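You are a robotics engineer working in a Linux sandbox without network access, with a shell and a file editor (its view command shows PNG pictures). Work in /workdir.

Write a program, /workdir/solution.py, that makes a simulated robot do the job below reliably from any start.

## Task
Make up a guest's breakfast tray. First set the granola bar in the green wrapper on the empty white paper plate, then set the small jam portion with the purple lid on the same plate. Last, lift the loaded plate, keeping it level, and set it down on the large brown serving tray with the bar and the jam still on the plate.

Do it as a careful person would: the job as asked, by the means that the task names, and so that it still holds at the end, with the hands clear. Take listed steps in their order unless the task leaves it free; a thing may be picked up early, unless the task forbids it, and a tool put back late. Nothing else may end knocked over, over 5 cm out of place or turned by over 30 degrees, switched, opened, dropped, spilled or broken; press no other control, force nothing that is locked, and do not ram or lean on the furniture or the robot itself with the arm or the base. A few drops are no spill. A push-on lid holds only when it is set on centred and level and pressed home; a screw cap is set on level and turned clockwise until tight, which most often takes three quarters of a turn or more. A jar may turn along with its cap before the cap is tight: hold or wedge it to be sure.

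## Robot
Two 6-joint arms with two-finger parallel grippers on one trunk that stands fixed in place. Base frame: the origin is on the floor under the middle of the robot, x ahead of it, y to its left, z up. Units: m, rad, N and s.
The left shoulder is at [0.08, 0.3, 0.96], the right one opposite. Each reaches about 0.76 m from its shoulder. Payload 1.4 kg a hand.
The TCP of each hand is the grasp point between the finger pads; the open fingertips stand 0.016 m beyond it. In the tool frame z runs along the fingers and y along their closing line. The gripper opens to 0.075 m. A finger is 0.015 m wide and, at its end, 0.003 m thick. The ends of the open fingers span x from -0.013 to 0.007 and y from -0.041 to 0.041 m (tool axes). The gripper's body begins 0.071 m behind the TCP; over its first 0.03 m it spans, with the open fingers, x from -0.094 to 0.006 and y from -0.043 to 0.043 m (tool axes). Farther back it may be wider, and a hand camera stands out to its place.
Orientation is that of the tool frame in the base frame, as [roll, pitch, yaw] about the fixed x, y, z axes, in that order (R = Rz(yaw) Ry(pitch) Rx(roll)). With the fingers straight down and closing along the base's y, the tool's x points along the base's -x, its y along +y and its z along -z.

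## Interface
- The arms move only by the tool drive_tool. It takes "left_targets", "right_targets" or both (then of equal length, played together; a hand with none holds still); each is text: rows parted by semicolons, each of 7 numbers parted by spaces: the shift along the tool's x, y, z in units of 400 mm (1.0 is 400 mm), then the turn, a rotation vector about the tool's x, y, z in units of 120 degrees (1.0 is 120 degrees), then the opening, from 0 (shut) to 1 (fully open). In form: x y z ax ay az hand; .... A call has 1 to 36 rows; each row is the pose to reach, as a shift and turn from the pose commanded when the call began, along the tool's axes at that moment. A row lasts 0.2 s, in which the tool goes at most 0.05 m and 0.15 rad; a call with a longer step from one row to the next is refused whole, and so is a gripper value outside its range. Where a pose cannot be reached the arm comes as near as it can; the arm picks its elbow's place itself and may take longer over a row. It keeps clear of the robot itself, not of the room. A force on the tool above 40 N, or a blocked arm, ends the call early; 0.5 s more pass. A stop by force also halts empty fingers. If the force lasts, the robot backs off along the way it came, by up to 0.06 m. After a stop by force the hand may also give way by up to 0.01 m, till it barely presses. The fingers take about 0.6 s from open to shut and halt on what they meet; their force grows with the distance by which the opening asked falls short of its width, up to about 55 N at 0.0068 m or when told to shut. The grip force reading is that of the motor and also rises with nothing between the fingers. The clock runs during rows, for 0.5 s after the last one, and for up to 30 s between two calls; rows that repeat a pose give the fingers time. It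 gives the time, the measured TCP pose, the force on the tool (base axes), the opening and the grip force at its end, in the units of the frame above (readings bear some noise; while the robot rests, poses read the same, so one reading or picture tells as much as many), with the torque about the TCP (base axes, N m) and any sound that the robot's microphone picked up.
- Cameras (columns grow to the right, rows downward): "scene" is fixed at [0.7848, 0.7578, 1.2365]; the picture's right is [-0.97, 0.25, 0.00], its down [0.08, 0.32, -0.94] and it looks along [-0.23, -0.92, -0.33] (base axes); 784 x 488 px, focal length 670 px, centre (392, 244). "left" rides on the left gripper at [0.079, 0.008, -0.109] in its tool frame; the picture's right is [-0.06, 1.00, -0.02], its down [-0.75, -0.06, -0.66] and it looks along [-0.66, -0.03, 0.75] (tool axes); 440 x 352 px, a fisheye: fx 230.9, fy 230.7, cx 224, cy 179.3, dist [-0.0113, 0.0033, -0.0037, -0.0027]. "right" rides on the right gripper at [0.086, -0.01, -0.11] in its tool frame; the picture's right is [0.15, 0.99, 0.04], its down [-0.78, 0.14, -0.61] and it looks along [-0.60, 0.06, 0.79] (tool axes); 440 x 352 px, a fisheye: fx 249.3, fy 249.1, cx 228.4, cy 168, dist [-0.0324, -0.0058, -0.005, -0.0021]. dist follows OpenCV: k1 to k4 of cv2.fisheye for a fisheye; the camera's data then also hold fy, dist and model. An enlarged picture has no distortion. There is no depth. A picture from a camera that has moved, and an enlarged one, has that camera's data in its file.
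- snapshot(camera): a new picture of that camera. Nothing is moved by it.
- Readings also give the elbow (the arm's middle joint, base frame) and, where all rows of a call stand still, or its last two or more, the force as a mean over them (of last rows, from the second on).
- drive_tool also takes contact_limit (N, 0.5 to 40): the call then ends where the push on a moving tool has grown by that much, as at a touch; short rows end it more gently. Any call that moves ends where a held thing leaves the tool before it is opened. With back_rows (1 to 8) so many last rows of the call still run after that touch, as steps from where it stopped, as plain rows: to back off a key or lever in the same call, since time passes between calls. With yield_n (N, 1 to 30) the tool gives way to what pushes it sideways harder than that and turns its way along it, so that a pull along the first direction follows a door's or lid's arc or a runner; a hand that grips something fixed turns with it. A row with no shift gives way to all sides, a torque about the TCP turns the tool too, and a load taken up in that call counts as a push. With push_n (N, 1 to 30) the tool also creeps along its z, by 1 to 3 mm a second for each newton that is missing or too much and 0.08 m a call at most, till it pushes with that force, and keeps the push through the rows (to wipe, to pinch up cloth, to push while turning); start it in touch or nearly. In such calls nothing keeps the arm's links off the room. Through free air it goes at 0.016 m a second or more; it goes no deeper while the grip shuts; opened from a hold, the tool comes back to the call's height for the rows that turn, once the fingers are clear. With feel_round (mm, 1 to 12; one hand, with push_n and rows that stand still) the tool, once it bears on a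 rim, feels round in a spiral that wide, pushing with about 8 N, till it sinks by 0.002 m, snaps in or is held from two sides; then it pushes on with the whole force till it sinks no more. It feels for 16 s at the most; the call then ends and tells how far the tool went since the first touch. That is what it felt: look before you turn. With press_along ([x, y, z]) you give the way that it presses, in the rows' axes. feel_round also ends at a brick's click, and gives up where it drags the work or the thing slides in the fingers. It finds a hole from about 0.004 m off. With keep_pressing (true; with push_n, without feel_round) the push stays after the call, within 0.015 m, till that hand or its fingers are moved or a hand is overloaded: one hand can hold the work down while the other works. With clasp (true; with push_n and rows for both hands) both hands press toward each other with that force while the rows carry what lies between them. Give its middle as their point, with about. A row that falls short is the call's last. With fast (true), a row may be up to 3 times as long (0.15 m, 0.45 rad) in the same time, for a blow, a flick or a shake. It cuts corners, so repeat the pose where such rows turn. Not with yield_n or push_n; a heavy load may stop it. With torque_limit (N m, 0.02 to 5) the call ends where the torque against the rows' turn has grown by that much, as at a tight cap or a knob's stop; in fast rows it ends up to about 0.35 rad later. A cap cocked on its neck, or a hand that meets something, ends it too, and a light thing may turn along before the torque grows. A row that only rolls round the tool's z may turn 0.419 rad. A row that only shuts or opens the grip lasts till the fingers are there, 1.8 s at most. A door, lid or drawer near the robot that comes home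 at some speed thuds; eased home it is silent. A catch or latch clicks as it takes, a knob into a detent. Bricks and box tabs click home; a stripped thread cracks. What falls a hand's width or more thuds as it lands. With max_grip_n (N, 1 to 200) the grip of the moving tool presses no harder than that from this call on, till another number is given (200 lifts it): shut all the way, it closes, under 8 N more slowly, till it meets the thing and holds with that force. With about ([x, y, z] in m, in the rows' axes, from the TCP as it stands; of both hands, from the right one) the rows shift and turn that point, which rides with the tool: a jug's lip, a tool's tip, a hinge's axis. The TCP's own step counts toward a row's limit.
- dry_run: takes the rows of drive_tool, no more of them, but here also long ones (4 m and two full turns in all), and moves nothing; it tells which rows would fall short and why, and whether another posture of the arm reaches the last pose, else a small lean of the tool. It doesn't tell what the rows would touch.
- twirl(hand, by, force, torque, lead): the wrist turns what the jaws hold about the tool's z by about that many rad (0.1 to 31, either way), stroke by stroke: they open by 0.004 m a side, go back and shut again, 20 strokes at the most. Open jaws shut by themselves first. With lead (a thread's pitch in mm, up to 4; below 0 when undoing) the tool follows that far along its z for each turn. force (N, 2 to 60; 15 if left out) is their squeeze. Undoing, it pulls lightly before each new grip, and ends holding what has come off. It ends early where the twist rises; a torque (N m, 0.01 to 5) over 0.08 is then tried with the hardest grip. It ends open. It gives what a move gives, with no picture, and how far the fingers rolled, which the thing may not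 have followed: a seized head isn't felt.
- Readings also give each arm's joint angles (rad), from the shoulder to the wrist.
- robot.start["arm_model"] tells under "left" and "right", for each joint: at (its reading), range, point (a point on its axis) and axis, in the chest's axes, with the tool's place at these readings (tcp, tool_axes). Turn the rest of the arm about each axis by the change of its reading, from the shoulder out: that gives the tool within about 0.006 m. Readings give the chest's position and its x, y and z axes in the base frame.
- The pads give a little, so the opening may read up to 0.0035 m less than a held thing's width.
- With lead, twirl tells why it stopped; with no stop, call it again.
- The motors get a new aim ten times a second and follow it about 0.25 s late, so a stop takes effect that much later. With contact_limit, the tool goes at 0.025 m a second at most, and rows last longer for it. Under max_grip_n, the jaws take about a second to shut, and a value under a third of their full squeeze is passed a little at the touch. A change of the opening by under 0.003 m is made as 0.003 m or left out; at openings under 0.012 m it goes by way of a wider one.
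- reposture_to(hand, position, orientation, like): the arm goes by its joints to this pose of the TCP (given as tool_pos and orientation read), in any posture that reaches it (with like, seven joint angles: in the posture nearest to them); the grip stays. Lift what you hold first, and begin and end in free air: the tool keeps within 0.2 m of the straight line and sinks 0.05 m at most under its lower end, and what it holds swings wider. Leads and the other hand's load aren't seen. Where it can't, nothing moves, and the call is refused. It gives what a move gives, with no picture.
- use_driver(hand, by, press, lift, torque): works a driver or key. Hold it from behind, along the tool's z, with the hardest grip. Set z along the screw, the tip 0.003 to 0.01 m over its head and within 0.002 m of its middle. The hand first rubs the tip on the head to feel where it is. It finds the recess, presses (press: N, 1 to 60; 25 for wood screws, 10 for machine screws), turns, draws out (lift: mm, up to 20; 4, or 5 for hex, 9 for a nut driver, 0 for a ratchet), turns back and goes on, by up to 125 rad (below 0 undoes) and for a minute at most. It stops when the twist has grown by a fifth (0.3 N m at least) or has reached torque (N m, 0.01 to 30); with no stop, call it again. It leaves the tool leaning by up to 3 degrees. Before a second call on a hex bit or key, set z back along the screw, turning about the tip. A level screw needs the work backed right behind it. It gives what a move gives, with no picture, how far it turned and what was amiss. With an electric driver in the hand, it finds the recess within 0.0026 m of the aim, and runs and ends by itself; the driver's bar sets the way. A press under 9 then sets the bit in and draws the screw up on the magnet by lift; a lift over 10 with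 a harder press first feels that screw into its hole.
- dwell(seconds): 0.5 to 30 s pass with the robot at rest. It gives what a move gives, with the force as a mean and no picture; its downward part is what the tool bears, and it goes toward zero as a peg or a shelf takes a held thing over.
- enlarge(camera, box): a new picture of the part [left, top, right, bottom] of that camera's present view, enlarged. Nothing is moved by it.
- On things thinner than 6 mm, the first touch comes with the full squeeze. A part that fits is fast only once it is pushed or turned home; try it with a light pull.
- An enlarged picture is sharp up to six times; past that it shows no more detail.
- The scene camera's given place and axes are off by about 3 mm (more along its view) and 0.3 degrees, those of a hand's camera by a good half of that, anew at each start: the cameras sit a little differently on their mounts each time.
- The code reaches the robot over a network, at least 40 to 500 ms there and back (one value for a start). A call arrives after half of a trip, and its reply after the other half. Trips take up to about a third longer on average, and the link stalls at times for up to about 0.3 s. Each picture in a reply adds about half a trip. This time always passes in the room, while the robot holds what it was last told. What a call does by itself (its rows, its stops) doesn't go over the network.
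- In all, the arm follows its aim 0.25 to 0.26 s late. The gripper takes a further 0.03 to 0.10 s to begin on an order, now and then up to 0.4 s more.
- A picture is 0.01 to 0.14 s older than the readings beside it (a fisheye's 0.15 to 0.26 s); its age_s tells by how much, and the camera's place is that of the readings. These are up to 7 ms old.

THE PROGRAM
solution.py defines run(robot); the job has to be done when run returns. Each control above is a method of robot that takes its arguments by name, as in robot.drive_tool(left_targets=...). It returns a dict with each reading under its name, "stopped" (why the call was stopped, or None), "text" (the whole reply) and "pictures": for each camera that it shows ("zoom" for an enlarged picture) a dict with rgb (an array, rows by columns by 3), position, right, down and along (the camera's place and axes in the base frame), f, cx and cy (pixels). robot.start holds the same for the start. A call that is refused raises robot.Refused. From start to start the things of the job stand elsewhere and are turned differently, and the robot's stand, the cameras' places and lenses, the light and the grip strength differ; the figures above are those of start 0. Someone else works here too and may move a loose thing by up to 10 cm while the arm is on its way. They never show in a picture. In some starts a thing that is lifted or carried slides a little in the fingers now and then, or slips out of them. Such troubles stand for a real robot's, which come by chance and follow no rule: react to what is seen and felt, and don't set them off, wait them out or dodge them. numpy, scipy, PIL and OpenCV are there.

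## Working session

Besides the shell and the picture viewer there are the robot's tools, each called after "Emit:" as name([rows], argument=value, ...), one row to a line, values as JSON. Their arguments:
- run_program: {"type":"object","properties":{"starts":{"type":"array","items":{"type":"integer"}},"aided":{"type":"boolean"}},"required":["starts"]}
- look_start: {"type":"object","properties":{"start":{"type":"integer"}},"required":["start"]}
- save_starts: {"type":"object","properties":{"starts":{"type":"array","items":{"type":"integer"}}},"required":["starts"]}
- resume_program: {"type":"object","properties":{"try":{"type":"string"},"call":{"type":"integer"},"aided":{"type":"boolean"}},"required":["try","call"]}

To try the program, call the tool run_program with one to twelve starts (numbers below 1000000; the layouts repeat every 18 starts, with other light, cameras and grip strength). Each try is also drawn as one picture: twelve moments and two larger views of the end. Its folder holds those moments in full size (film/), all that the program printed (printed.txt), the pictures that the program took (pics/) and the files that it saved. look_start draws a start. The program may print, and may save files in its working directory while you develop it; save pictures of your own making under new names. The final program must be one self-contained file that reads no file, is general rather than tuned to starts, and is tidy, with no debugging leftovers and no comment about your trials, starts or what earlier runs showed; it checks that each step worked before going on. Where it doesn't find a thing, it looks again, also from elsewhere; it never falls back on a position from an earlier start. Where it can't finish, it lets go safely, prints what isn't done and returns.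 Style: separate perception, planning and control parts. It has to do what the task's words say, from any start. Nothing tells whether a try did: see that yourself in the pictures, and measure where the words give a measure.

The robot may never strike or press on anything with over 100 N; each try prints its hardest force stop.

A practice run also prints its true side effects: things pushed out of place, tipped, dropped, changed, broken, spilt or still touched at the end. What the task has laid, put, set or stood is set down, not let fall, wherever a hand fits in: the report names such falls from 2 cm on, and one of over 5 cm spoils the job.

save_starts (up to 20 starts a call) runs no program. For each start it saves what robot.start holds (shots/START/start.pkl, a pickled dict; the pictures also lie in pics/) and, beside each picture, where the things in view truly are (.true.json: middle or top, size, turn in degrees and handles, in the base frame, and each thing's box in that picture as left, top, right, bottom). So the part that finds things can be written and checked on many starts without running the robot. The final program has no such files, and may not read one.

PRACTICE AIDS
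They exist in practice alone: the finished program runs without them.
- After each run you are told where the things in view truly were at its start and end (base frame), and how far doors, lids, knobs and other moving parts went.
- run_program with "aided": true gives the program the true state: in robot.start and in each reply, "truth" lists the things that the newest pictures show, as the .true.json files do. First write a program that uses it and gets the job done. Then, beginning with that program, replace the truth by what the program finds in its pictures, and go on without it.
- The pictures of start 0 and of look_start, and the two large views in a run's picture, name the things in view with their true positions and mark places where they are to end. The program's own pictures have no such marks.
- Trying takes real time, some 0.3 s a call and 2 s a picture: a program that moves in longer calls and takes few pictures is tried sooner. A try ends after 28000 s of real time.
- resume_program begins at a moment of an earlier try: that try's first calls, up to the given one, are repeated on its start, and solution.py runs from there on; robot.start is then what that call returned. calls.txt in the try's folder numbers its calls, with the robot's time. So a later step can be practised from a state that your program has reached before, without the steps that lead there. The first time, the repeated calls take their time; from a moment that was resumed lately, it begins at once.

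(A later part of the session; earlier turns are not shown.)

Emit:
run_program(starts=[360,361,362,363,364,365,366,367,368,369,370,371])

```text
start 360: the program ran to its end; ended at 156 s after 115 calls; force stops 0; side effects: none; picture: runs/105_start360/film.png
truly, at the start (base frame, m): granola bar middle [0.638, 0.21, 0.872], turned -77.0 degrees; paper plate middle [0.537, 0.028, 0.873], turned -17.0 degrees; jam portion middle [0.503, 0.225, 0.871], turned -74.0 degrees; serving tray middle [0.705, -0.324, 0.873], turned -102.0 degrees; plastic cup middle [0.748, 0.445, 0.911], turned 29.0 degrees; upper cutlery drawer middle [0.679, -0.481, 0.654], slid to 0.0 (shut 0.0, open 0.42); crockery cupboard door middle [0.487, 0.238, 0.48], turned to 0.0 degrees (shut 0.0, open 100.0)
truly, at the end (base frame, m): granola bar middle [0.681, -0.339, 0.886], turned -54.0 degrees; paper plate middle [0.697, -0.319, 0.881], turned -39.0 degrees; jam portion middle [0.721, -0.298, 0.884], turned -163.0 degrees; serving tray middle [0.705, -0.324, 0.873], turned -102.0 degrees; plastic cup middle [0.748, 0.445, 0.911], turned 29.0 degrees
truly, parts that move: upper cutlery drawer slides from 0 (shut) to 420 (open) mm: 0 at the start, 0 to 0 on the way, 0 at the end; crockery cupboard door turns from 0 (shut) to 100 (open) degrees: 0 at the start, 0 to 0 on the way, 0 at the end
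Done: the plate stands on the tray with the granola bar and the jam on it.

start 361: the program ran to its end; ended at 164 s after 109 calls; force stops 0; side effects: none; picture: runs/105_start361/film.png
truly, at the start (base frame, m): granola bar middle [0.531, 0.408, 0.871], turned -58.0 degrees; paper plate middle [0.603, 0.091, 0.872], turned 1.0 degrees; jam portion middle [0.61, 0.313, 0.87], turned 151.0 degrees; serving tray middle [0.745, -0.249, 0.872], turned -97.0 degrees
truly, at the end (base frame, m): granola bar middle [0.72, -0.272, 0.885], turned -40.0 degrees; paper plate middle [0.739, -0.25, 0.88], turned -11.0 degrees; jam portion middle [0.758, -0.228, 0.884], turned 41.0 degrees; serving tray middle [0.745, -0.249, 0.872], turned -97.0 degrees
truly, parts that move: crockery cupboard door turns from 0 (shut) to 100 (open) degrees: 0 at the start, 0 to 0 on the way, 0 at the end; upper cutlery drawer slides from 0 (shut) to 420 (open) mm: 0 at the start, 0 to 0 on the way, 0 at the end
Done: the plate stands on the tray with the granola bar and the jam on it.

start 362: the program ran to its end; ended at 171 s after 107 calls; force stops 0; side effects: none; picture: runs/105_start362/film.png
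truly, at the start (base frame, m): granola bar middle [0.642, 0.194, 0.868], turned 125.0 degrees; paper plate middle [0.635, -0.051, 0.869], turned 11.0 degrees; jam portion middle [0.672, 0.099, 0.867], turned -32.0 degrees; serving tray middle [0.739, -0.441, 0.869], turned -92.0 degrees
truly, at the end (base frame, m): granola bar middle [0.709, -0.428, 0.882], turned 80.0 degrees; paper plate middle [0.732, -0.435, 0.877], turned -48.0 degrees; jam portion middle [0.773, -0.409, 0.881], turned -125.0 degrees; serving tray middle [0.739, -0.441, 0.869], turned -92.0 degrees
truly, parts that move: crockery cupboard door turns from 0 (shut) to 100 (open) degrees: 0 at the start, 0 to 0 on the way, 0 at the end; upper cutlery drawer slides from 0 (shut) to 420 (open) mm: 0 at the start, 0 to 0 on the way, 0 at the end
Done: the plate stands on the tray with the granola bar and the jam on it.

start 363: the program ran to its end; ended at 191 s after 114 calls; force stops 0; side effects: none; picture: runs/105_start363/film.png
truly, at the start (base frame, m): granola bar middle [0.631, 0.41, 0.877], turned 173.0 degrees; paper plate middle [0.595, 0.055, 0.878], turned 12.0 degrees; jam portion middle [0.621, 0.313, 0.877], turned -135.0 degrees; serving tray middle [0.638, -0.36, 0.878], turned 94.0 degrees; upper cutlery drawer middle [0.72, -0.456, 0.659], slid to 0.0 (shut 0.0, open 0.42)
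truly, at the end (base frame, m): granola bar middle [0.622, -0.362, 0.891], turned 103.0 degrees; paper plate middle [0.652, -0.358, 0.886], turned -43.0 degrees; jam portion middle [0.676, -0.348, 0.89], turned 176.0 degrees; serving tray middle [0.637, -0.36, 0.878], turned 94.0 degrees
truly, parts that move: upper cutlery drawer slides from 0 (shut) to 420 (open) mm: 0 at the start, 0 to 0 on the way, 0 at the end; crockery cupboard door turns from 0 (shut) to 100 (open) degrees: 16.4 at the start, 16.4 to 16.4 on the way, 16.4 at the end
Done: the plate stands on the tray with the granola bar and the jam on it.

start 364: the program ran to its end; ended at 179 s after 138 calls; force stops 0; side effects: none; picture: runs/105_start364/film.png
truly, at the start (base frame, m): granola bar middle [0.668, 0.303, 0.878], turned -13.0 degrees; paper plate middle [0.589, 0.036, 0.878], turned -13.0 degrees; jam portion middle [0.661, 0.185, 0.877], turned -47.0 degrees; serving tray middle [0.734, -0.331, 0.879], turned 79.0 degrees; upper cutlery drawer middle [0.713, -0.497, 0.66], slid to 0.0 (shut 0.0, open 0.42); crockery cupboard door middle [0.558, 0.23, 0.486], turned to 0.0 degrees (shut 0.0, open 100.0); plastic cup middle [0.834, 0.386, 0.913], turned 88.0 degrees
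truly, at the end (base frame, m): granola bar middle [0.726, -0.328, 0.891], turned -32.0 degrees; paper plate middle [0.741, -0.322, 0.886], turned -29.0 degrees; jam portion middle [0.754, -0.291, 0.89], turned -86.0 degrees; serving tray middle [0.734, -0.331, 0.879], turned 79.0 degrees; plastic cup middle [0.834, 0.386, 0.913], turned 88.0 degrees
truly, parts that move: upper cutlery drawer slides from 0 (shut) to 420 (open) mm: 0 at the start, 0 to 0 on the way, 0 at the end; crockery cupboard door turns from 0 (shut) to 100 (open) degrees: 0 at the start, 0 to 0 on the way, 0 at the end
Done: the plate stands on the tray with the granola bar and the jam on it.

start 365: the program ran to its end; ended at 188 s after 132 calls; force stops 0; side effects: none; picture: runs/105_start365/film.png
truly, at the start (base frame, m): granola bar middle [0.661, 0.325, 0.866], turned 39.0 degrees; paper plate middle [0.596, -0.014, 0.866], turned -13.0 degrees; jam portion middle [0.75, 0.145, 0.865], turned 117.0 degrees; serving tray middle [0.635, -0.419, 0.867], turned 12.0 degrees
truly, at the end (base frame, m): granola bar middle [0.618, -0.445, 0.879], turned -48.0 degrees; paper plate middle [0.633, -0.426, 0.874], turned -37.0 degrees; jam portion middle [0.65, -0.411, 0.879], turned 19.0 degrees; serving tray middle [0.635, -0.418, 0.867], turned 12.0 degrees; plastic cup middle [0.882, 0.336, 0.902], turned 52.0 degrees
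truly, parts that move: crockery cupboard door turns from 0 (shut) to 100 (open) degrees: 16.6 at the start, 16.6 to 16.6 on the way, 16.6 at the end; upper cutlery drawer slides from 0 (shut) to 420 (open) mm: 0 at the start, 0 to 0 on the way, 0 at the end
Done: the plate stands on the tray with the granola bar and the jam on it.

start 366: the program ran to its end; ended at 165 s after 117 calls; force stops 0; side effects: none; picture: runs/105_start366/film.png
truly, at the start (base frame, m): granola bar middle [0.543, 0.289, 0.869], turned 173.0 degrees; paper plate middle [0.553, 0.086, 0.87], turned -5.0 degrees; jam portion middle [0.664, 0.33, 0.868], turned -116.0 degrees; serving tray middle [0.68, -0.353, 0.87], turned 14.0 degrees; upper cutlery drawer middle [0.713, -0.412, 0.651], slid to 0.0 (shut 0.0, open 0.42)
truly, at the end (base frame, m): granola bar middle [0.716, -0.33, 0.883], turned 134.0 degrees; paper plate middle [0.692, -0.352, 0.878], turned -28.0 degrees; jam portion middle [0.679, -0.372, 0.882], turned -113.0 degrees; serving tray middle [0.68, -0.353, 0.87], turned 14.0 degrees
truly, parts that move: upper cutlery drawer slides from 0 (shut) to 420 (open) mm: 0 at the start, 0 to 0 on the way, 0 at the end; crockery cupboard door turns from 0 (shut) to 100 (open) degrees: 0 at the start, 0 to 0 on the way, 0 at the end
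Done: the plate stands on the tray with the granola bar and the jam on it.

start 367: the program ran to its end; ended at 152 s after 118 calls; force stops 0; side effects: none; picture: runs/105_start367/film.png
truly, at the start (base frame, m): granola bar middle [0.59, 0.297, 0.867], turned 114.0 degrees; paper plate middle [0.625, 0.01, 0.868], turned 100.0 degrees; jam portion middle [0.633, 0.18, 0.866], turned -114.0 degrees; serving tray middle [0.73, -0.358, 0.868], turned 90.0 degrees; upper cutlery drawer middle [0.72, -0.507, 0.649], slid to 0.0 (shut 0.0, open 0.42)
truly, at the end (base frame, m): granola bar middle [0.764, -0.359, 0.881], turned 94.0 degrees; paper plate middle [0.734, -0.361, 0.876], turned 45.0 degrees; jam portion middle [0.709, -0.364, 0.88], turned -167.0 degrees; serving tray middle [0.729, -0.358, 0.868], turned 90.0 degrees; plastic cup middle [0.819, 0.412, 0.904], turned 28.0 degrees
truly, parts that move: upper cutlery drawer slides from 0 (shut) to 420 (open) mm: 0 at the start, 0 to 0 on the way, 0 at the end; crockery cupboard door turns from 0 (shut) to 100 (open) degrees: 14.7 at the start, 14.7 to 14.7 on the way, 14.7 at the end
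Done: the plate stands on the tray with the granola bar and the jam on it.

start 368: the program ran to its end; ended at 235 s after 157 calls; force stops 0; side effects: none; picture: runs/105_start368/film.png
truly, at the start (base frame, m): granola bar middle [0.515, 0.358, 0.875], turned -109.0 degrees; paper plate middle [0.578, 0.138, 0.876], turned -171.0 degrees; jam portion middle [0.585, 0.383, 0.875], turned -1.0 degrees; serving tray middle [0.727, -0.167, 0.876], turned -174.0 degrees; upper cutlery drawer middle [0.67, -0.387, 0.658], slid to 0.0837 (shut 0.0, open 0.42); plastic fork middle [0.709, -0.239, 0.627], turned -83.0 degrees; plastic fork middle [0.735, -0.237, 0.627], turned -83.0 degrees; plastic fork tray middle [0.735, -0.236, 0.633], turned -84.0 degrees; plastic fork middle [0.727, -0.399, 0.627], turned -83.0 degrees; plastic fork middle [0.693, -0.081, 0.627], turned -83.0 degrees
truly, at the end (base frame, m): granola bar middle [0.725, -0.191, 0.889], turned 135.0 degrees; paper plate middle [0.74, -0.172, 0.884], turned 172.0 degrees; jam portion middle [0.765, -0.15, 0.888], turned -159.0 degrees; serving tray middle [0.727, -0.167, 0.876], turned -174.0 degrees; plastic cup middle [0.794, 0.512, 0.911], turned 37.0 degrees
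truly, parts that move: upper cutlery drawer slides from 0 (shut) to 420 (open) mm: 83.7 at the start, 83.7 to 83.7 on the way, 83.7 at the end; crockery cupboard door turns from 0 (shut) to 100 (open) degrees: 0 at the start, 0 to 0 on the way, 0 at the end
Done: the plate stands on the tray with the granola bar and the jam on it.

start 369: the program ran to its end; ended at 161 s after 120 calls; force stops 0; side effects: none; picture: runs/105_start369/film.png
truly, at the start (base frame, m): granola bar middle [0.678, 0.293, 0.866], turned -61.0 degrees; paper plate middle [0.548, 0.037, 0.866], turned 9.0 degrees; jam portion middle [0.554, 0.334, 0.865], turned 75.0 degrees; serving tray middle [0.616, -0.345, 0.867], turned -66.0 degrees; upper cutlery drawer middle [0.644, -0.497, 0.648], slid to 0.0 (shut 0.0, open 0.42)
truly, at the end (base frame, m): granola bar middle [0.597, -0.356, 0.879], turned -74.0 degrees; paper plate middle [0.617, -0.343, 0.874], turned -30.0 degrees; jam portion middle [0.656, -0.323, 0.878], turned -25.0 degrees; serving tray middle [0.616, -0.345, 0.867], turned -66.0 degrees; plastic cup middle [0.775, 0.467, 0.902], turned 31.0 degrees; upper cutlery drawer middle [0.644, -0.497, 0.648], slid to 0.0 (shut 0.0, open 0.42)
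truly, parts that move: upper cutlery drawer slides from 0 (shut) to 420 (open) mm: 0 at the start, 0 to 0 on the way, 0 at the end; crockery cupboard door turns from 0 (shut) to 100 (open) degrees: 0 at the start, 0 to 0 on the way, 0 at the end
Done: the plate stands on the tray with the granola bar and the jam on it.

start 370: the program ran to its end; ended at 185 s after 104 calls; force stops 0; side effects: none; picture: runs/105_start370/film.png
truly, at the start (base frame, m): granola bar middle [0.523, 0.32, 0.869], turned 95.0 degrees; paper plate middle [0.532, 0.009, 0.87], turned 1.0 degrees; jam portion middle [0.524, 0.189, 0.868], turned -114.0 degrees; serving tray middle [0.692, -0.327, 0.87], turned 78.0 degrees; upper cutlery drawer middle [0.671, -0.501, 0.652], slid to 0.0 (shut 0.0, open 0.42)
truly, at the end (base frame, m): granola bar middle [0.704, -0.31, 0.883], turned 136.0 degrees; paper plate middle [0.683, -0.323, 0.878], turned -19.0 degrees; jam portion middle [0.658, -0.351, 0.882], turned -118.0 degrees; serving tray middle [0.692, -0.327, 0.87], turned 78.0 degrees; plastic cup middle [0.762, 0.443, 0.906], turned 40.0 degrees
truly, parts that move: upper cutlery drawer slides from 0 (shut) to 420 (open) mm: 0 at the start, 0 to 0 on the way, 0 at the end; crockery cupboard door turns from 0 (shut) to 100 (open) degrees: 0 at the start, 0 to 0 on the way, 0 at the end
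Done: the plate stands on the tray with the granola bar and the jam on it.

start 371: the program ran to its end; ended at 156 s after 110 calls; force stops 0; side effects: none; picture: runs/105_start371/film.png
truly, at the start (base frame, m): granola bar middle [0.653, 0.269, 0.883], turned 35.0 degrees; paper plate middle [0.597, -0.031, 0.883], turned 172.0 degrees; jam portion middle [0.581, 0.127, 0.881], turned -84.0 degrees; serving tray middle [0.699, -0.378, 0.884], turned -79.0 degrees; upper cutlery drawer middle [0.698, -0.538, 0.665], slid to 0.0 (shut 0.0, open 0.42); crockery cupboard door middle [0.562, 0.192, 0.49], turned to 0.0 degrees (shut 0.0, open 100.0)
truly, at the end (base frame, m): granola bar middle [0.675, -0.399, 0.896], turned -38.0 degrees; paper plate middle [0.699, -0.38, 0.891], turned 158.0 degrees; jam portion middle [0.707, -0.349, 0.895], turned -143.0 degrees; serving tray middle [0.699, -0.378, 0.884], turned -79.0 degrees; plastic cup middle [0.892, 0.356, 0.92], turned 71.0 degrees
truly, parts that move: upper cutlery drawer slides from 0 (shut) to 420 (open) mm: 0 at the start, 0 to 0 on the way, 0 at the end; crockery cupboard door turns from 0 (shut) to 100 (open) degrees: 0 at the start, 0 to 0 on the way, 0 at the end
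Done: the plate stands on the tray with the granola bar and the jam on it.
```

View /workdir/runs/105_start368/film.png

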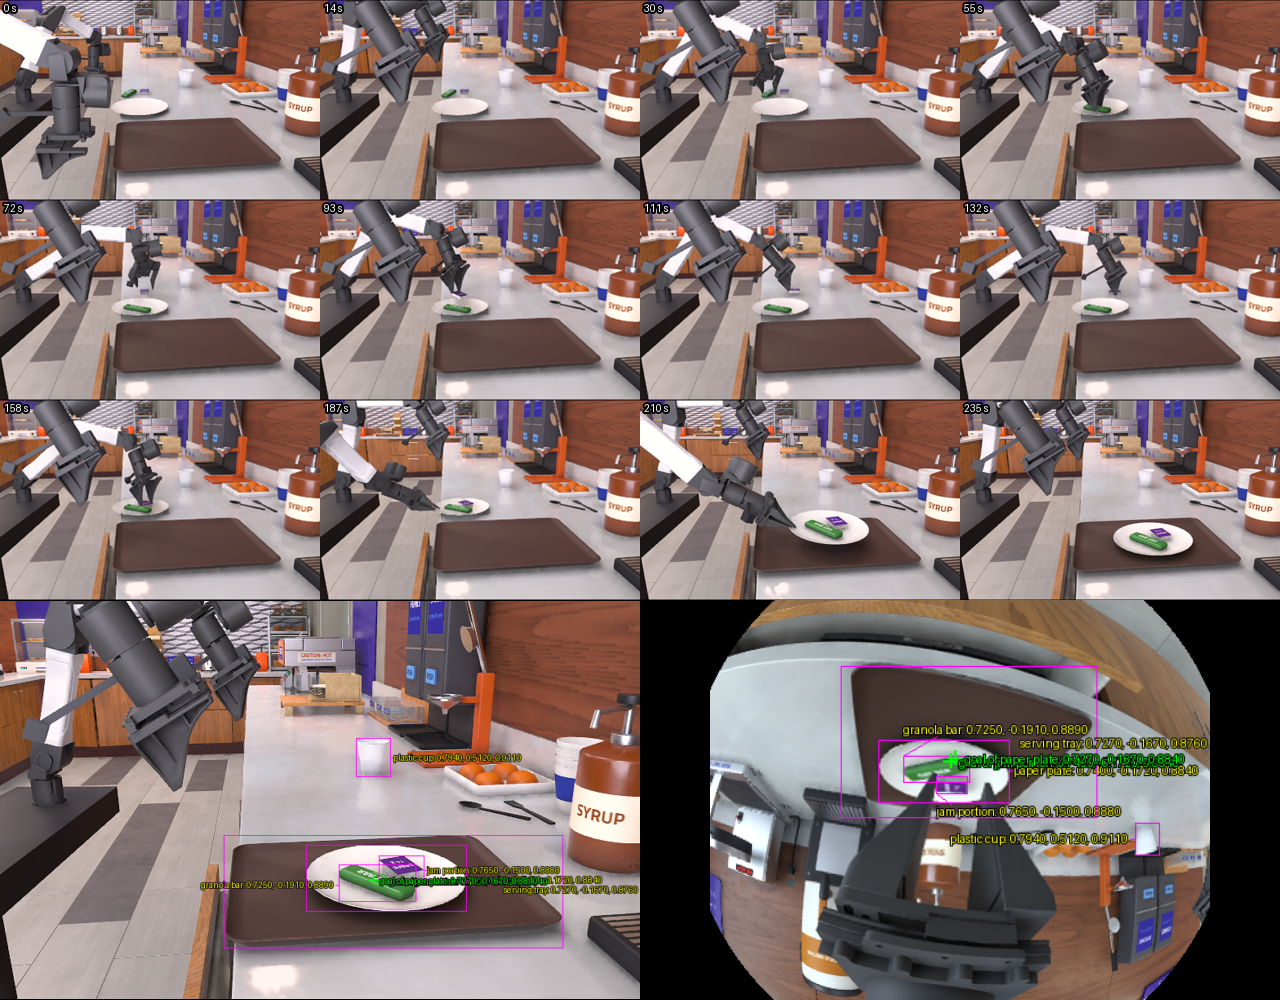

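Emit:
run_program(starts=[372,373,374,375,376,377,378,379,380,381,382,383])

```text
start 372: the program ran to its end; ended at 168 s after 120 calls; force stops 0; side effects: none; picture: runs/106_start372/film.png
truly, at the start (base frame, m): granola bar middle [0.62, 0.213, 0.88], turned 31.0 degrees; paper plate middle [0.54, -0.074, 0.881], turned -19.0 degrees; jam portion middle [0.598, 0.079, 0.879], turned -147.0 degrees; serving tray middle [0.578, -0.497, 0.881], turned -92.0 degrees; upper cutlery drawer middle [0.601, -0.593, 0.662], slid to 0.0 (shut 0.0, open 0.42); crockery cupboard door middle [0.523, 0.146, 0.488], turned to 0.0 degrees (shut 0.0, open 100.0)
truly, at the end (base frame, m): granola bar middle [0.561, -0.485, 0.894], turned -100.0 degrees; paper plate middle [0.589, -0.492, 0.889], turned -81.0 degrees; jam portion middle [0.62, -0.493, 0.892], turned 160.0 degrees; serving tray middle [0.578, -0.497, 0.881], turned -92.0 degrees; plastic cup middle [0.859, 0.333, 0.915], turned 71.0 degrees; upper cutlery drawer middle [0.601, -0.593, 0.662], slid to 0.0 (shut 0.0, open 0.42)
truly, parts that move: upper cutlery drawer slides from 0 (shut) to 420 (open) mm: 0 at the start, 0 to 0 on the way, 0 at the end; crockery cupboard door turns from 0 (shut) to 100 (open) degrees: 0 at the start, 0 to 0 on the way, 0 at the end
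Done: the plate stands on the tray with the granola bar and the jam on it.

start 373: the program ran to its end; ended at 181 s after 126 calls; force stops 0; side effects: none; picture: runs/106_start373/film.png
truly, at the start (base frame, m): granola bar middle [0.68, 0.302, 0.882], turned 128.0 degrees; paper plate middle [0.584, 0.091, 0.882], turned 10.0 degrees; jam portion middle [0.558, 0.26, 0.881], turned -14.0 degrees; serving tray middle [0.701, -0.235, 0.883], turned 94.0 degrees; crockery cupboard door middle [0.445, 0.267, 0.49], turned to 16.9 degrees (shut 0.0, open 100.0); upper cutlery drawer middle [0.75, -0.424, 0.664], slid to 0.0 (shut 0.0, open 0.42)
truly, at the end (base frame, m): granola bar middle [0.724, -0.23, 0.895], turned 97.0 degrees; paper plate middle [0.7, -0.233, 0.89], turned -46.0 degrees; jam portion middle [0.666, -0.248, 0.894], turned -66.0 degrees; serving tray middle [0.701, -0.235, 0.883], turned 94.0 degrees; plastic cup middle [0.83, 0.461, 0.918], turned 56.0 degrees
truly, parts that move: crockery cupboard door turns from 0 (shut) to 100 (open) degrees: 16.9 at the start, 16.9 to 16.9 on the way, 16.9 at the end; upper cutlery drawer slides from 0 (shut) to 420 (open) mm: 0 at the start, 0 to 0 on the way, 0 at the end
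Done: the plate stands on the tray with the granola bar and the jam on it.

start 374: the program ran to its end; ended at 192 s after 110 calls; force stops 0; side effects: none; picture: runs/106_start374/film.png
truly, at the start (base frame, m): granola bar middle [0.6, 0.286, 0.876], turned -178.0 degrees; paper plate middle [0.583, -0.004, 0.876], turned -106.0 degrees; jam portion middle [0.568, 0.206, 0.874], turned -121.0 degrees; serving tray middle [0.725, -0.353, 0.877], turned -104.0 degrees; upper cutlery drawer middle [0.671, -0.489, 0.658], slid to 0.0 (shut 0.0, open 0.42); crockery cupboard door middle [0.545, 0.243, 0.483], turned to 0.0 degrees (shut 0.0, open 100.0)
truly, at the end (base frame, m): granola bar middle [0.743, -0.324, 0.889], turned 136.0 degrees; paper plate middle [0.726, -0.349, 0.884], turned -125.0 degrees; jam portion middle [0.695, -0.36, 0.888], turned -113.0 degrees; serving tray middle [0.725, -0.353, 0.877], turned -104.0 degrees; plastic cup middle [0.833, 0.486, 0.915], turned 37.0 degrees
truly, parts that move: upper cutlery drawer slides from 0 (shut) to 420 (open) mm: 0 at the start, 0 to 0 on the way, 0 at the end; crockery cupboard door turns from 0 (shut) to 100 (open) degrees: 0 at the start, 0 to 0 on the way, 0 at the end; waffle batter tap turns from 0 (shut) to 50 (open) degrees: -0 at the start, -0 to -0 on the way, -0 at the end
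Done: the plate stands on the tray with the granola bar and the jam on it.

start 375: the program ran to its end; ended at 155 s after 114 calls; force stops 0; side effects: none; picture: runs/106_start375/film.png
truly, at the start (base frame, m): granola bar middle [0.624, 0.203, 0.878], turned -142.0 degrees; paper plate middle [0.621, 0.02, 0.878], turned 12.0 degrees; jam portion middle [0.724, 0.186, 0.876], turned 83.0 degrees; serving tray middle [0.729, -0.314, 0.879], turned -81.0 degrees; upper cutlery drawer middle [0.666, -0.495, 0.66], slid to 0.0498 (shut 0.0, open 0.42); plastic fork tray middle [0.755, -0.357, 0.636], turned -93.0 degrees
truly, at the end (base frame, m): granola bar middle [0.691, -0.324, 0.891], turned 103.0 degrees; paper plate middle [0.72, -0.321, 0.886], turned -39.0 degrees; jam portion middle [0.746, -0.325, 0.89], turned -10.0 degrees; serving tray middle [0.729, -0.314, 0.879], turned -81.0 degrees
truly, parts that move: upper cutlery drawer slides from 0 (shut) to 420 (open) mm: 49.8 at the start, 49.8 to 49.8 on the way, 49.8 at the end; crockery cupboard door turns from 0 (shut) to 100 (open) degrees: 0 at the start, 0 to 0 on the way, 0 at the end
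Done: the plate stands on the tray with the granola bar and the jam on it.

start 376: the program ran to its end; ended at 197 s after 107 calls; force stops 0; side effects: none; picture: runs/106_start376/film.png
truly, at the start (base frame, m): granola bar middle [0.591, 0.404, 0.881], turned 103.0 degrees; paper plate middle [0.598, 0.04, 0.881], turned -6.0 degrees; jam portion middle [0.688, 0.201, 0.88], turned 95.0 degrees; serving tray middle [0.738, -0.285, 0.882], turned 96.0 degrees
truly, at the end (base frame, m): granola bar middle [0.729, -0.297, 0.894], turned 107.0 degrees; paper plate middle [0.744, -0.293, 0.889], turned -60.0 degrees; jam portion middle [0.779, -0.29, 0.893], turned -13.0 degrees; serving tray middle [0.738, -0.285, 0.882], turned 96.0 degrees; plastic cup middle [0.817, 0.425, 0.92], turned 66.0 degrees
truly, parts that move: upper cutlery drawer slides from 0 (shut) to 420 (open) mm: 0 at the start, 0 to 0 on the way, 0 at the end
Done: the plate stands on the tray with the granola bar and the jam on it.

start 377: the program ran to its end; ended at 193 s after 115 calls; force stops 0; side effects: none; picture: runs/106_start377/film.png
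truly, at the start (base frame, m): granola bar middle [0.581, 0.39, 0.865], turned -42.0 degrees; paper plate middle [0.633, 0.096, 0.865], turned -1.0 degrees; jam portion middle [0.574, 0.288, 0.864], turned 25.0 degrees; serving tray middle [0.755, -0.33, 0.866], turned 178.0 degrees
truly, at the end (base frame, m): granola bar middle [0.741, -0.34, 0.878], turned -49.0 degrees; paper plate middle [0.764, -0.327, 0.873], turned -22.0 degrees; jam portion middle [0.781, -0.3, 0.877], turned 52.0 degrees; serving tray middle [0.755, -0.33, 0.866], turned 178.0 degrees
truly, parts that move: crockery cupboard door turns from 0 (shut) to 100 (open) degrees: 13.5 at the start, 13.5 to 13.5 on the way, 13.5 at the end; upper cutlery drawer slides from 0 (shut) to 420 (open) mm: 0 at the start, 0 to 0 on the way, 0 at the end
Done: the plate stands on the tray with the granola bar and the jam on it.

start 378: the program ran to its end; ended at 160 s after 111 calls; force stops 0; side effects: none; picture: runs/106_start378/film.png
truly, at the start (base frame, m): granola bar middle [0.638, 0.21, 0.872], turned -77.0 degrees; paper plate middle [0.537, 0.028, 0.873], turned -17.0 degrees; jam portion middle [0.503, 0.225, 0.871], turned -74.0 degrees; serving tray middle [0.705, -0.324, 0.873], turned -102.0 degrees; plastic cup middle [0.748, 0.445, 0.911], turned 29.0 degrees; upper cutlery drawer middle [0.679, -0.481, 0.654], slid to 0.0 (shut 0.0, open 0.42); crockery cupboard door middle [0.487, 0.238, 0.48], turned to 0.0 degrees (shut 0.0, open 100.0)
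truly, at the end (base frame, m): granola bar middle [0.685, -0.34, 0.886], turned -53.0 degrees; paper plate middle [0.7, -0.317, 0.881], turned -39.0 degrees; jam portion middle [0.73, -0.309, 0.884], turned -160.0 degrees; serving tray middle [0.705, -0.324, 0.873], turned -102.0 degrees; plastic cup middle [0.748, 0.445, 0.911], turned 29.0 degrees
truly, parts that move: upper cutlery drawer slides from 0 (shut) to 420 (open) mm: 0 at the start, 0 to 0 on the way, 0 at the end; crockery cupboard door turns from 0 (shut) to 100 (open) degrees: 0 at the start, 0 to 0 on the way, 0 at the end
Done: the plate stands on the tray with the granola bar and the jam on it.

start 379: the program ran to its end; ended at 156 s after 112 calls; force stops 0; side effects: none; picture: runs/106_start379/film.png
truly, at the start (base frame, m): granola bar middle [0.531, 0.408, 0.871], turned -58.0 degrees; paper plate middle [0.603, 0.091, 0.872], turned 1.0 degrees; jam portion middle [0.61, 0.313, 0.87], turned 151.0 degrees; serving tray middle [0.745, -0.249, 0.872], turned -97.0 degrees
truly, at the end (base frame, m): granola bar middle [0.751, -0.23, 0.885], turned -40.0 degrees; paper plate middle [0.74, -0.248, 0.88], turned -11.0 degrees; jam portion middle [0.718, -0.282, 0.884], turned 82.0 degrees; serving tray middle [0.745, -0.249, 0.872], turned -97.0 degrees
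truly, parts that move: crockery cupboard door turns from 0 (shut) to 100 (open) degrees: 0 at the start, 0 to 0 on the way, 0 at the end; upper cutlery drawer slides from 0 (shut) to 420 (open) mm: 0 at the start, 0 to 0 on the way, 0 at the end
Done: the plate stands on the tray with the granola bar and the jam on it.

start 380: the program ran to its end; ended at 178 s after 108 calls; force stops 0; side effects: none; picture: runs/106_start380/film.png
truly, at the start (base frame, m): granola bar middle [0.642, 0.194, 0.868], turned 125.0 degrees; paper plate middle [0.635, -0.051, 0.869], turned 11.0 degrees; jam portion middle [0.672, 0.099, 0.867], turned -32.0 degrees; serving tray middle [0.739, -0.441, 0.869], turned -92.0 degrees
truly, at the end (base frame, m): granola bar middle [0.716, -0.431, 0.882], turned 83.0 degrees; paper plate middle [0.734, -0.441, 0.877], turned -46.0 degrees; jam portion middle [0.776, -0.424, 0.881], turned -129.0 degrees; serving tray middle [0.739, -0.441, 0.869], turned -92.0 degrees
truly, parts that move: crockery cupboard door turns from 0 (shut) to 100 (open) degrees: 0 at the start, 0 to 0 on the way, 0 at the end; upper cutlery drawer slides from 0 (shut) to 420 (open) mm: 0 at the start, 0 to 0 on the way, 0 at the end
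Done: the plate stands on the tray with the granola bar and the jam on it.

start 381: the program ran to its end; ended at 169 s after 112 calls; force stops 0; side effects: none; picture: runs/106_start381/film.png
truly, at the start (base frame, m): granola bar middle [0.631, 0.41, 0.877], turned 173.0 degrees; paper plate middle [0.595, 0.055, 0.878], turned 12.0 degrees; jam portion middle [0.621, 0.313, 0.877], turned -135.0 degrees; serving tray middle [0.638, -0.36, 0.878], turned 94.0 degrees; upper cutlery drawer middle [0.72, -0.456, 0.659], slid to 0.0 (shut 0.0, open 0.42)
truly, at the end (base frame, m): granola bar middle [0.672, -0.357, 0.891], turned 90.0 degrees; paper plate middle [0.653, -0.353, 0.886], turned -47.0 degrees; jam portion middle [0.616, -0.347, 0.89], turned -147.0 degrees; serving tray middle [0.638, -0.36, 0.878], turned 94.0 degrees
truly, parts that move: upper cutlery drawer slides from 0 (shut) to 420 (open) mm: 0 at the start, 0 to 0 on the way, 0 at the end; crockery cupboard door turns from 0 (shut) to 100 (open) degrees: 16.4 at the start, 16.4 to 16.4 on the way, 16.4 at the end
Done: the plate stands on the tray with the granola bar and the jam on it.

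start 382: the program ran to its end; ended at 160 s after 123 calls; force stops 0; side effects: none; picture: runs/106_start382/film.png
truly, at the start (base frame, m): granola bar middle [0.668, 0.303, 0.878], turned -13.0 degrees; paper plate middle [0.589, 0.036, 0.878], turned -13.0 degrees; jam portion middle [0.661, 0.185, 0.877], turned -47.0 degrees; serving tray middle [0.734, -0.331, 0.879], turned 79.0 degrees; upper cutlery drawer middle [0.713, -0.497, 0.66], slid to 0.0 (shut 0.0, open 0.42); crockery cupboard door middle [0.558, 0.23, 0.486], turned to 0.0 degrees (shut 0.0, open 100.0); plastic cup middle [0.834, 0.386, 0.913], turned 88.0 degrees
truly, at the end (base frame, m): granola bar middle [0.725, -0.326, 0.891], turned -34.0 degrees; paper plate middle [0.739, -0.318, 0.886], turned -31.0 degrees; jam portion middle [0.75, -0.285, 0.89], turned -82.0 degrees; serving tray middle [0.734, -0.332, 0.879], turned 79.0 degrees; plastic cup middle [0.834, 0.386, 0.913], turned 88.0 degrees
truly, parts that move: upper cutlery drawer slides from 0 (shut) to 420 (open) mm: 0 at the start, 0 to 0 on the way, 0 at the end; crockery cupboard door turns from 0 (shut) to 100 (open) degrees: 0 at the start, 0 to 0 on the way, 0 at the end
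Done: the plate stands on the tray with the granola bar and the jam on it.

start 383: the program ran to its end; ended at 187 s after 128 calls; force stops 0; side effects: none; picture: runs/106_start383/film.png
truly, at the start (base frame, m): granola bar middle [0.661, 0.325, 0.866], turned 39.0 degrees; paper plate middle [0.596, -0.014, 0.866], turned -13.0 degrees; jam portion middle [0.75, 0.145, 0.865], turned 117.0 degrees; serving tray middle [0.635, -0.419, 0.867], turned 12.0 degrees
truly, at the end (base frame, m): granola bar middle [0.605, -0.436, 0.879], turned -50.0 degrees; paper plate middle [0.629, -0.42, 0.874], turned -33.0 degrees; jam portion middle [0.653, -0.401, 0.879], turned 23.0 degrees; serving tray middle [0.635, -0.419, 0.867], turned 12.0 degrees; plastic cup middle [0.882, 0.336, 0.902], turned 52.0 degrees
truly, parts that move: crockery cupboard door turns from 0 (shut) to 100 (open) degrees: 16.6 at the start, 16.6 to 16.6 on the way, 16.6 at the end; upper cutlery drawer slides from 0 (shut) to 420 (open) mm: 0 at the start, 0 to 0 on the way, 0 at the end
Done: the plate stands on the tray with the granola bar and the jam on it.
```

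```bash
cd /workdir && ls runs/105_start368 runs/105_start368/film && cut -c1-170 runs/105_start368/calls.txt | sed -n 1,160p
```

```text
runs/105_start368:
calls.txt
film
film.png
pics
printed.txt
solution.py

runs/105_start368/film:
00_0s.png
01_14s.png
02_30s.png
03_55s.png
04_72s.png
05_93s.png
06_111s.png
07_132s.png
08_158s.png
09_187s.png
10_210s.png
11_235s.png
1 0.1 s snapshot
2 6.5 s drive_tool
3 8.6 s drive_tool
4 10.3 s drive_tool
5 13.8 s drive_tool
6 14.0 s snapshot
7 18.8 s drive_tool
8 19.0 s snapshot
9 21.2 s drive_tool
10 22.1 s drive_tool
11 22.2 s snapshot
12 23.6 s drive_tool
13 24.7 s drive_tool
14 25.6 s drive_tool
15 26.5 s drive_tool
16 27.4 s drive_tool
17 28.3 s drive_tool
18 29.2 s drive_tool
19 30.1 s drive_tool
20 31.0 s drive_tool
21 33.9 s drive_tool
22 36.0 s drive_tool
23 43.6 s drive_tool
24 43.8 s snapshot
25 46.1 s drive_tool
26 47.4 s drive_tool
27 48.4 s drive_tool
28 49.5 s drive_tool
29 50.4 s drive_tool
30 51.4 s drive_tool
31 52.5 s drive_tool
32 53.4 s drive_tool
33 54.3 s drive_tool
34 55.2 s drive_tool
35 56.1 s drive_tool
36 57.4 s drive_tool
37 59.0 s drive_tool
38 60.7 s drive_tool
39 60.9 s snapshot
40 66.5 s drive_tool
41 66.7 s snapshot
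42 68.8 s drive_tool
43 69.0 s snapshot
44 71.4 s drive_tool
45 72.2 s drive_tool
46 72.4 s snapshot
47 74.1 s drive_tool
48 75.0 s drive_tool
49 75.9 s drive_tool
50 76.8 s drive_tool
51 77.7 s drive_tool
52 78.6 s drive_tool
53 79.5 s drive_tool
54 83.2 s drive_tool
55 85.1 s drive_tool
56 93.2 s drive_tool
57 93.5 s snapshot
58 96.1 s drive_tool
59 97.4 s drive_tool
60 98.3 s drive_tool
61 99.4 s drive_tool
62 100.3 s drive_tool
63 101.2 s drive_tool
64 102.1 s drive_tool
65 103.0 s drive_tool
66 104.7 s drive_tool
67 108.6 s drive_tool
68 110.1 s drive_tool
69 111.1 s drive_tool
70 112.2 s drive_tool
71 113.1 s drive_tool
72 114.0 s drive_tool
73 114.9 s drive_tool
74 115.8 s drive_tool
75 117.1 s drive_tool
76 118.8 s drive_tool
77 121.4 s drive_tool
78 121.6 s snapshot
79 125.0 s drive_tool
80 125.2 s snapshot
81 127.4 s drive_tool
82 128.3 s drive_tool
83 128.5 s snapshot
84 129.7 s drive_tool
85 130.6 s drive_tool
86 131.4 s drive_tool
87 132.3 s drive_tool
88 133.2 s drive_tool
89 134.1 s drive_tool
90 135.0 s drive_tool
91 135.9 s drive_tool
92 139.1 s drive_tool
93 141.2 s drive_tool
94 146.1 s drive_tool
95 146.3 s snapshot
96 148.6 s drive_tool
97 149.8 s drive_tool
98 150.8 s drive_tool
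99 152.1 s drive_tool
100 153.0 s drive_tool
101 153.8 s drive_tool
102 154.7 s drive_tool
103 155.6 s drive_tool
104 156.6 s drive_tool
105 157.9 s drive_tool
106 159.6 s drive_tool
107 161.5 s drive_tool
108 161.7 s snapshot
109 164.1 s drive_tool
110 166.3 s drive_tool
111 166.5 s snapshot
112 168.2 s snapshot
113 173.8 s drive_tool
114 174.0 s snapshot
115 175.5 s drive_tool
116 175.7 s snapshot
117 177.8 s drive_tool
118 178.0 s snapshot
119 179.9 s drive_tool
120 180.8 s drive_tool
121 181.7 s drive_tool
122 183.2 s drive_tool
123 184.6 s drive_tool
124 185.9 s drive_tool
125 187.3 s drive_tool
126 188.9 s drive_tool
127 190.9 s drive_tool
128 192.0 s drive_tool
129 193.2 s drive_tool
130 194.2 s drive_tool
131 195.4 s drive_tool
132 195.6 s snapshot
133 198.9 s drive_tool
134 200.0 s drive_tool
135 201.3 s drive_tool
136 202.6 s drive_tool
137 203.9 s drive_tool
138 205.2 s drive_tool
139 206.7 s drive_tool
140 208.0 s drive_tool
141 209.3 s drive_tool
142 209.5 s snapshot
143 210.4 s snapshot
144 216.5 s drive_tool
145 217.7 s drive_tool
146 218.6 s drive_tool
147 219.5 s drive_tool
148 220.4 s drive_tool
149 221.3 s drive_tool
150 222.2 s drive_tool
151 223.1 s drive_tool
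152 224.4 s drive_tool
153 226.7 s drive_tool
154 228.6 s drive_tool
155 230.1 s drive_tool
156 234.4 s drive_tool
157 234.6 s snapshot
```

```bash
cd /workdir && cat dev/ev.sh; grep -n "^def \|^class \|^# " solution.py | head -150
```

```text
#!/bin/bash
# compact events
for d in "$@"; do echo -n "${d##*/}: "; grep -E "^(==|aside|REPO)|stopped" $d/notes.txt | sed -E 's/granola | portion|paper //g; s/^== //; s/ left//; s/^aside.*/ASIDE/; s/^[lr] t ([0-9.]+).*stopped/STOP@\1/' | cut -c1-60 | tr '\n' ';'; echo; done
15:# ======================================================================================
16:# Geometry
17:# ======================================================================================
24:def turn(vector):
29:def rotvec(matrix):
33:def angle_between(axes, others):
37:def unit(v):
41:def heading(angle):
45:def bearing(v):
49:def span(v):
54:def wrap(angle, period=2 * np.pi):
59:class Pose:
90:class Kinematics:
136:# The gripper, in tool axes. A finger's corners are given with y counted from its inner face.
144:def finger_points(corners, width):
149:# ======================================================================================
150:# Perception
151:# ======================================================================================
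164:def plate_shape():
169:def tray_shape(corner=0.025):
182:def bar_shape(rounding=0.007):
188:def jam_shape():
195:def placed(shape, state):
203:class View:
295:def outward(ring):
303:def silhouette(pixels):
311:def ring_score(view, ring, polarity, spread):
321:def best_guess(score, unknowns, tries):
333:class EdgeMatch:
355:class PatchMatch:
377:def colour_patches(view, colour, white):
413:class Thing:
433:class Eye:
451:class Sighting:
460:class Reader:
629:def in_work_area(place):
633:class World:
752:# ======================================================================================
753:# Planning
754:# ======================================================================================
776:def hand_axes(yaw, lean, side_tilt=0.0):
782:def grid(*ranges):
786:def both_fingers(corners, R, opening):
792:def shortfall(value, wanted):
797:def way_down(landing):
807:class Grasp:
820:class Planner:
1053:# ======================================================================================
1054:# Control
1055:# ======================================================================================
1064:class Arm:
1201:# ======================================================================================
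1202:# The job
1203:# ======================================================================================
1214:class Unfinished(Exception):
1218:class Job:
1514:def run(robot):
```

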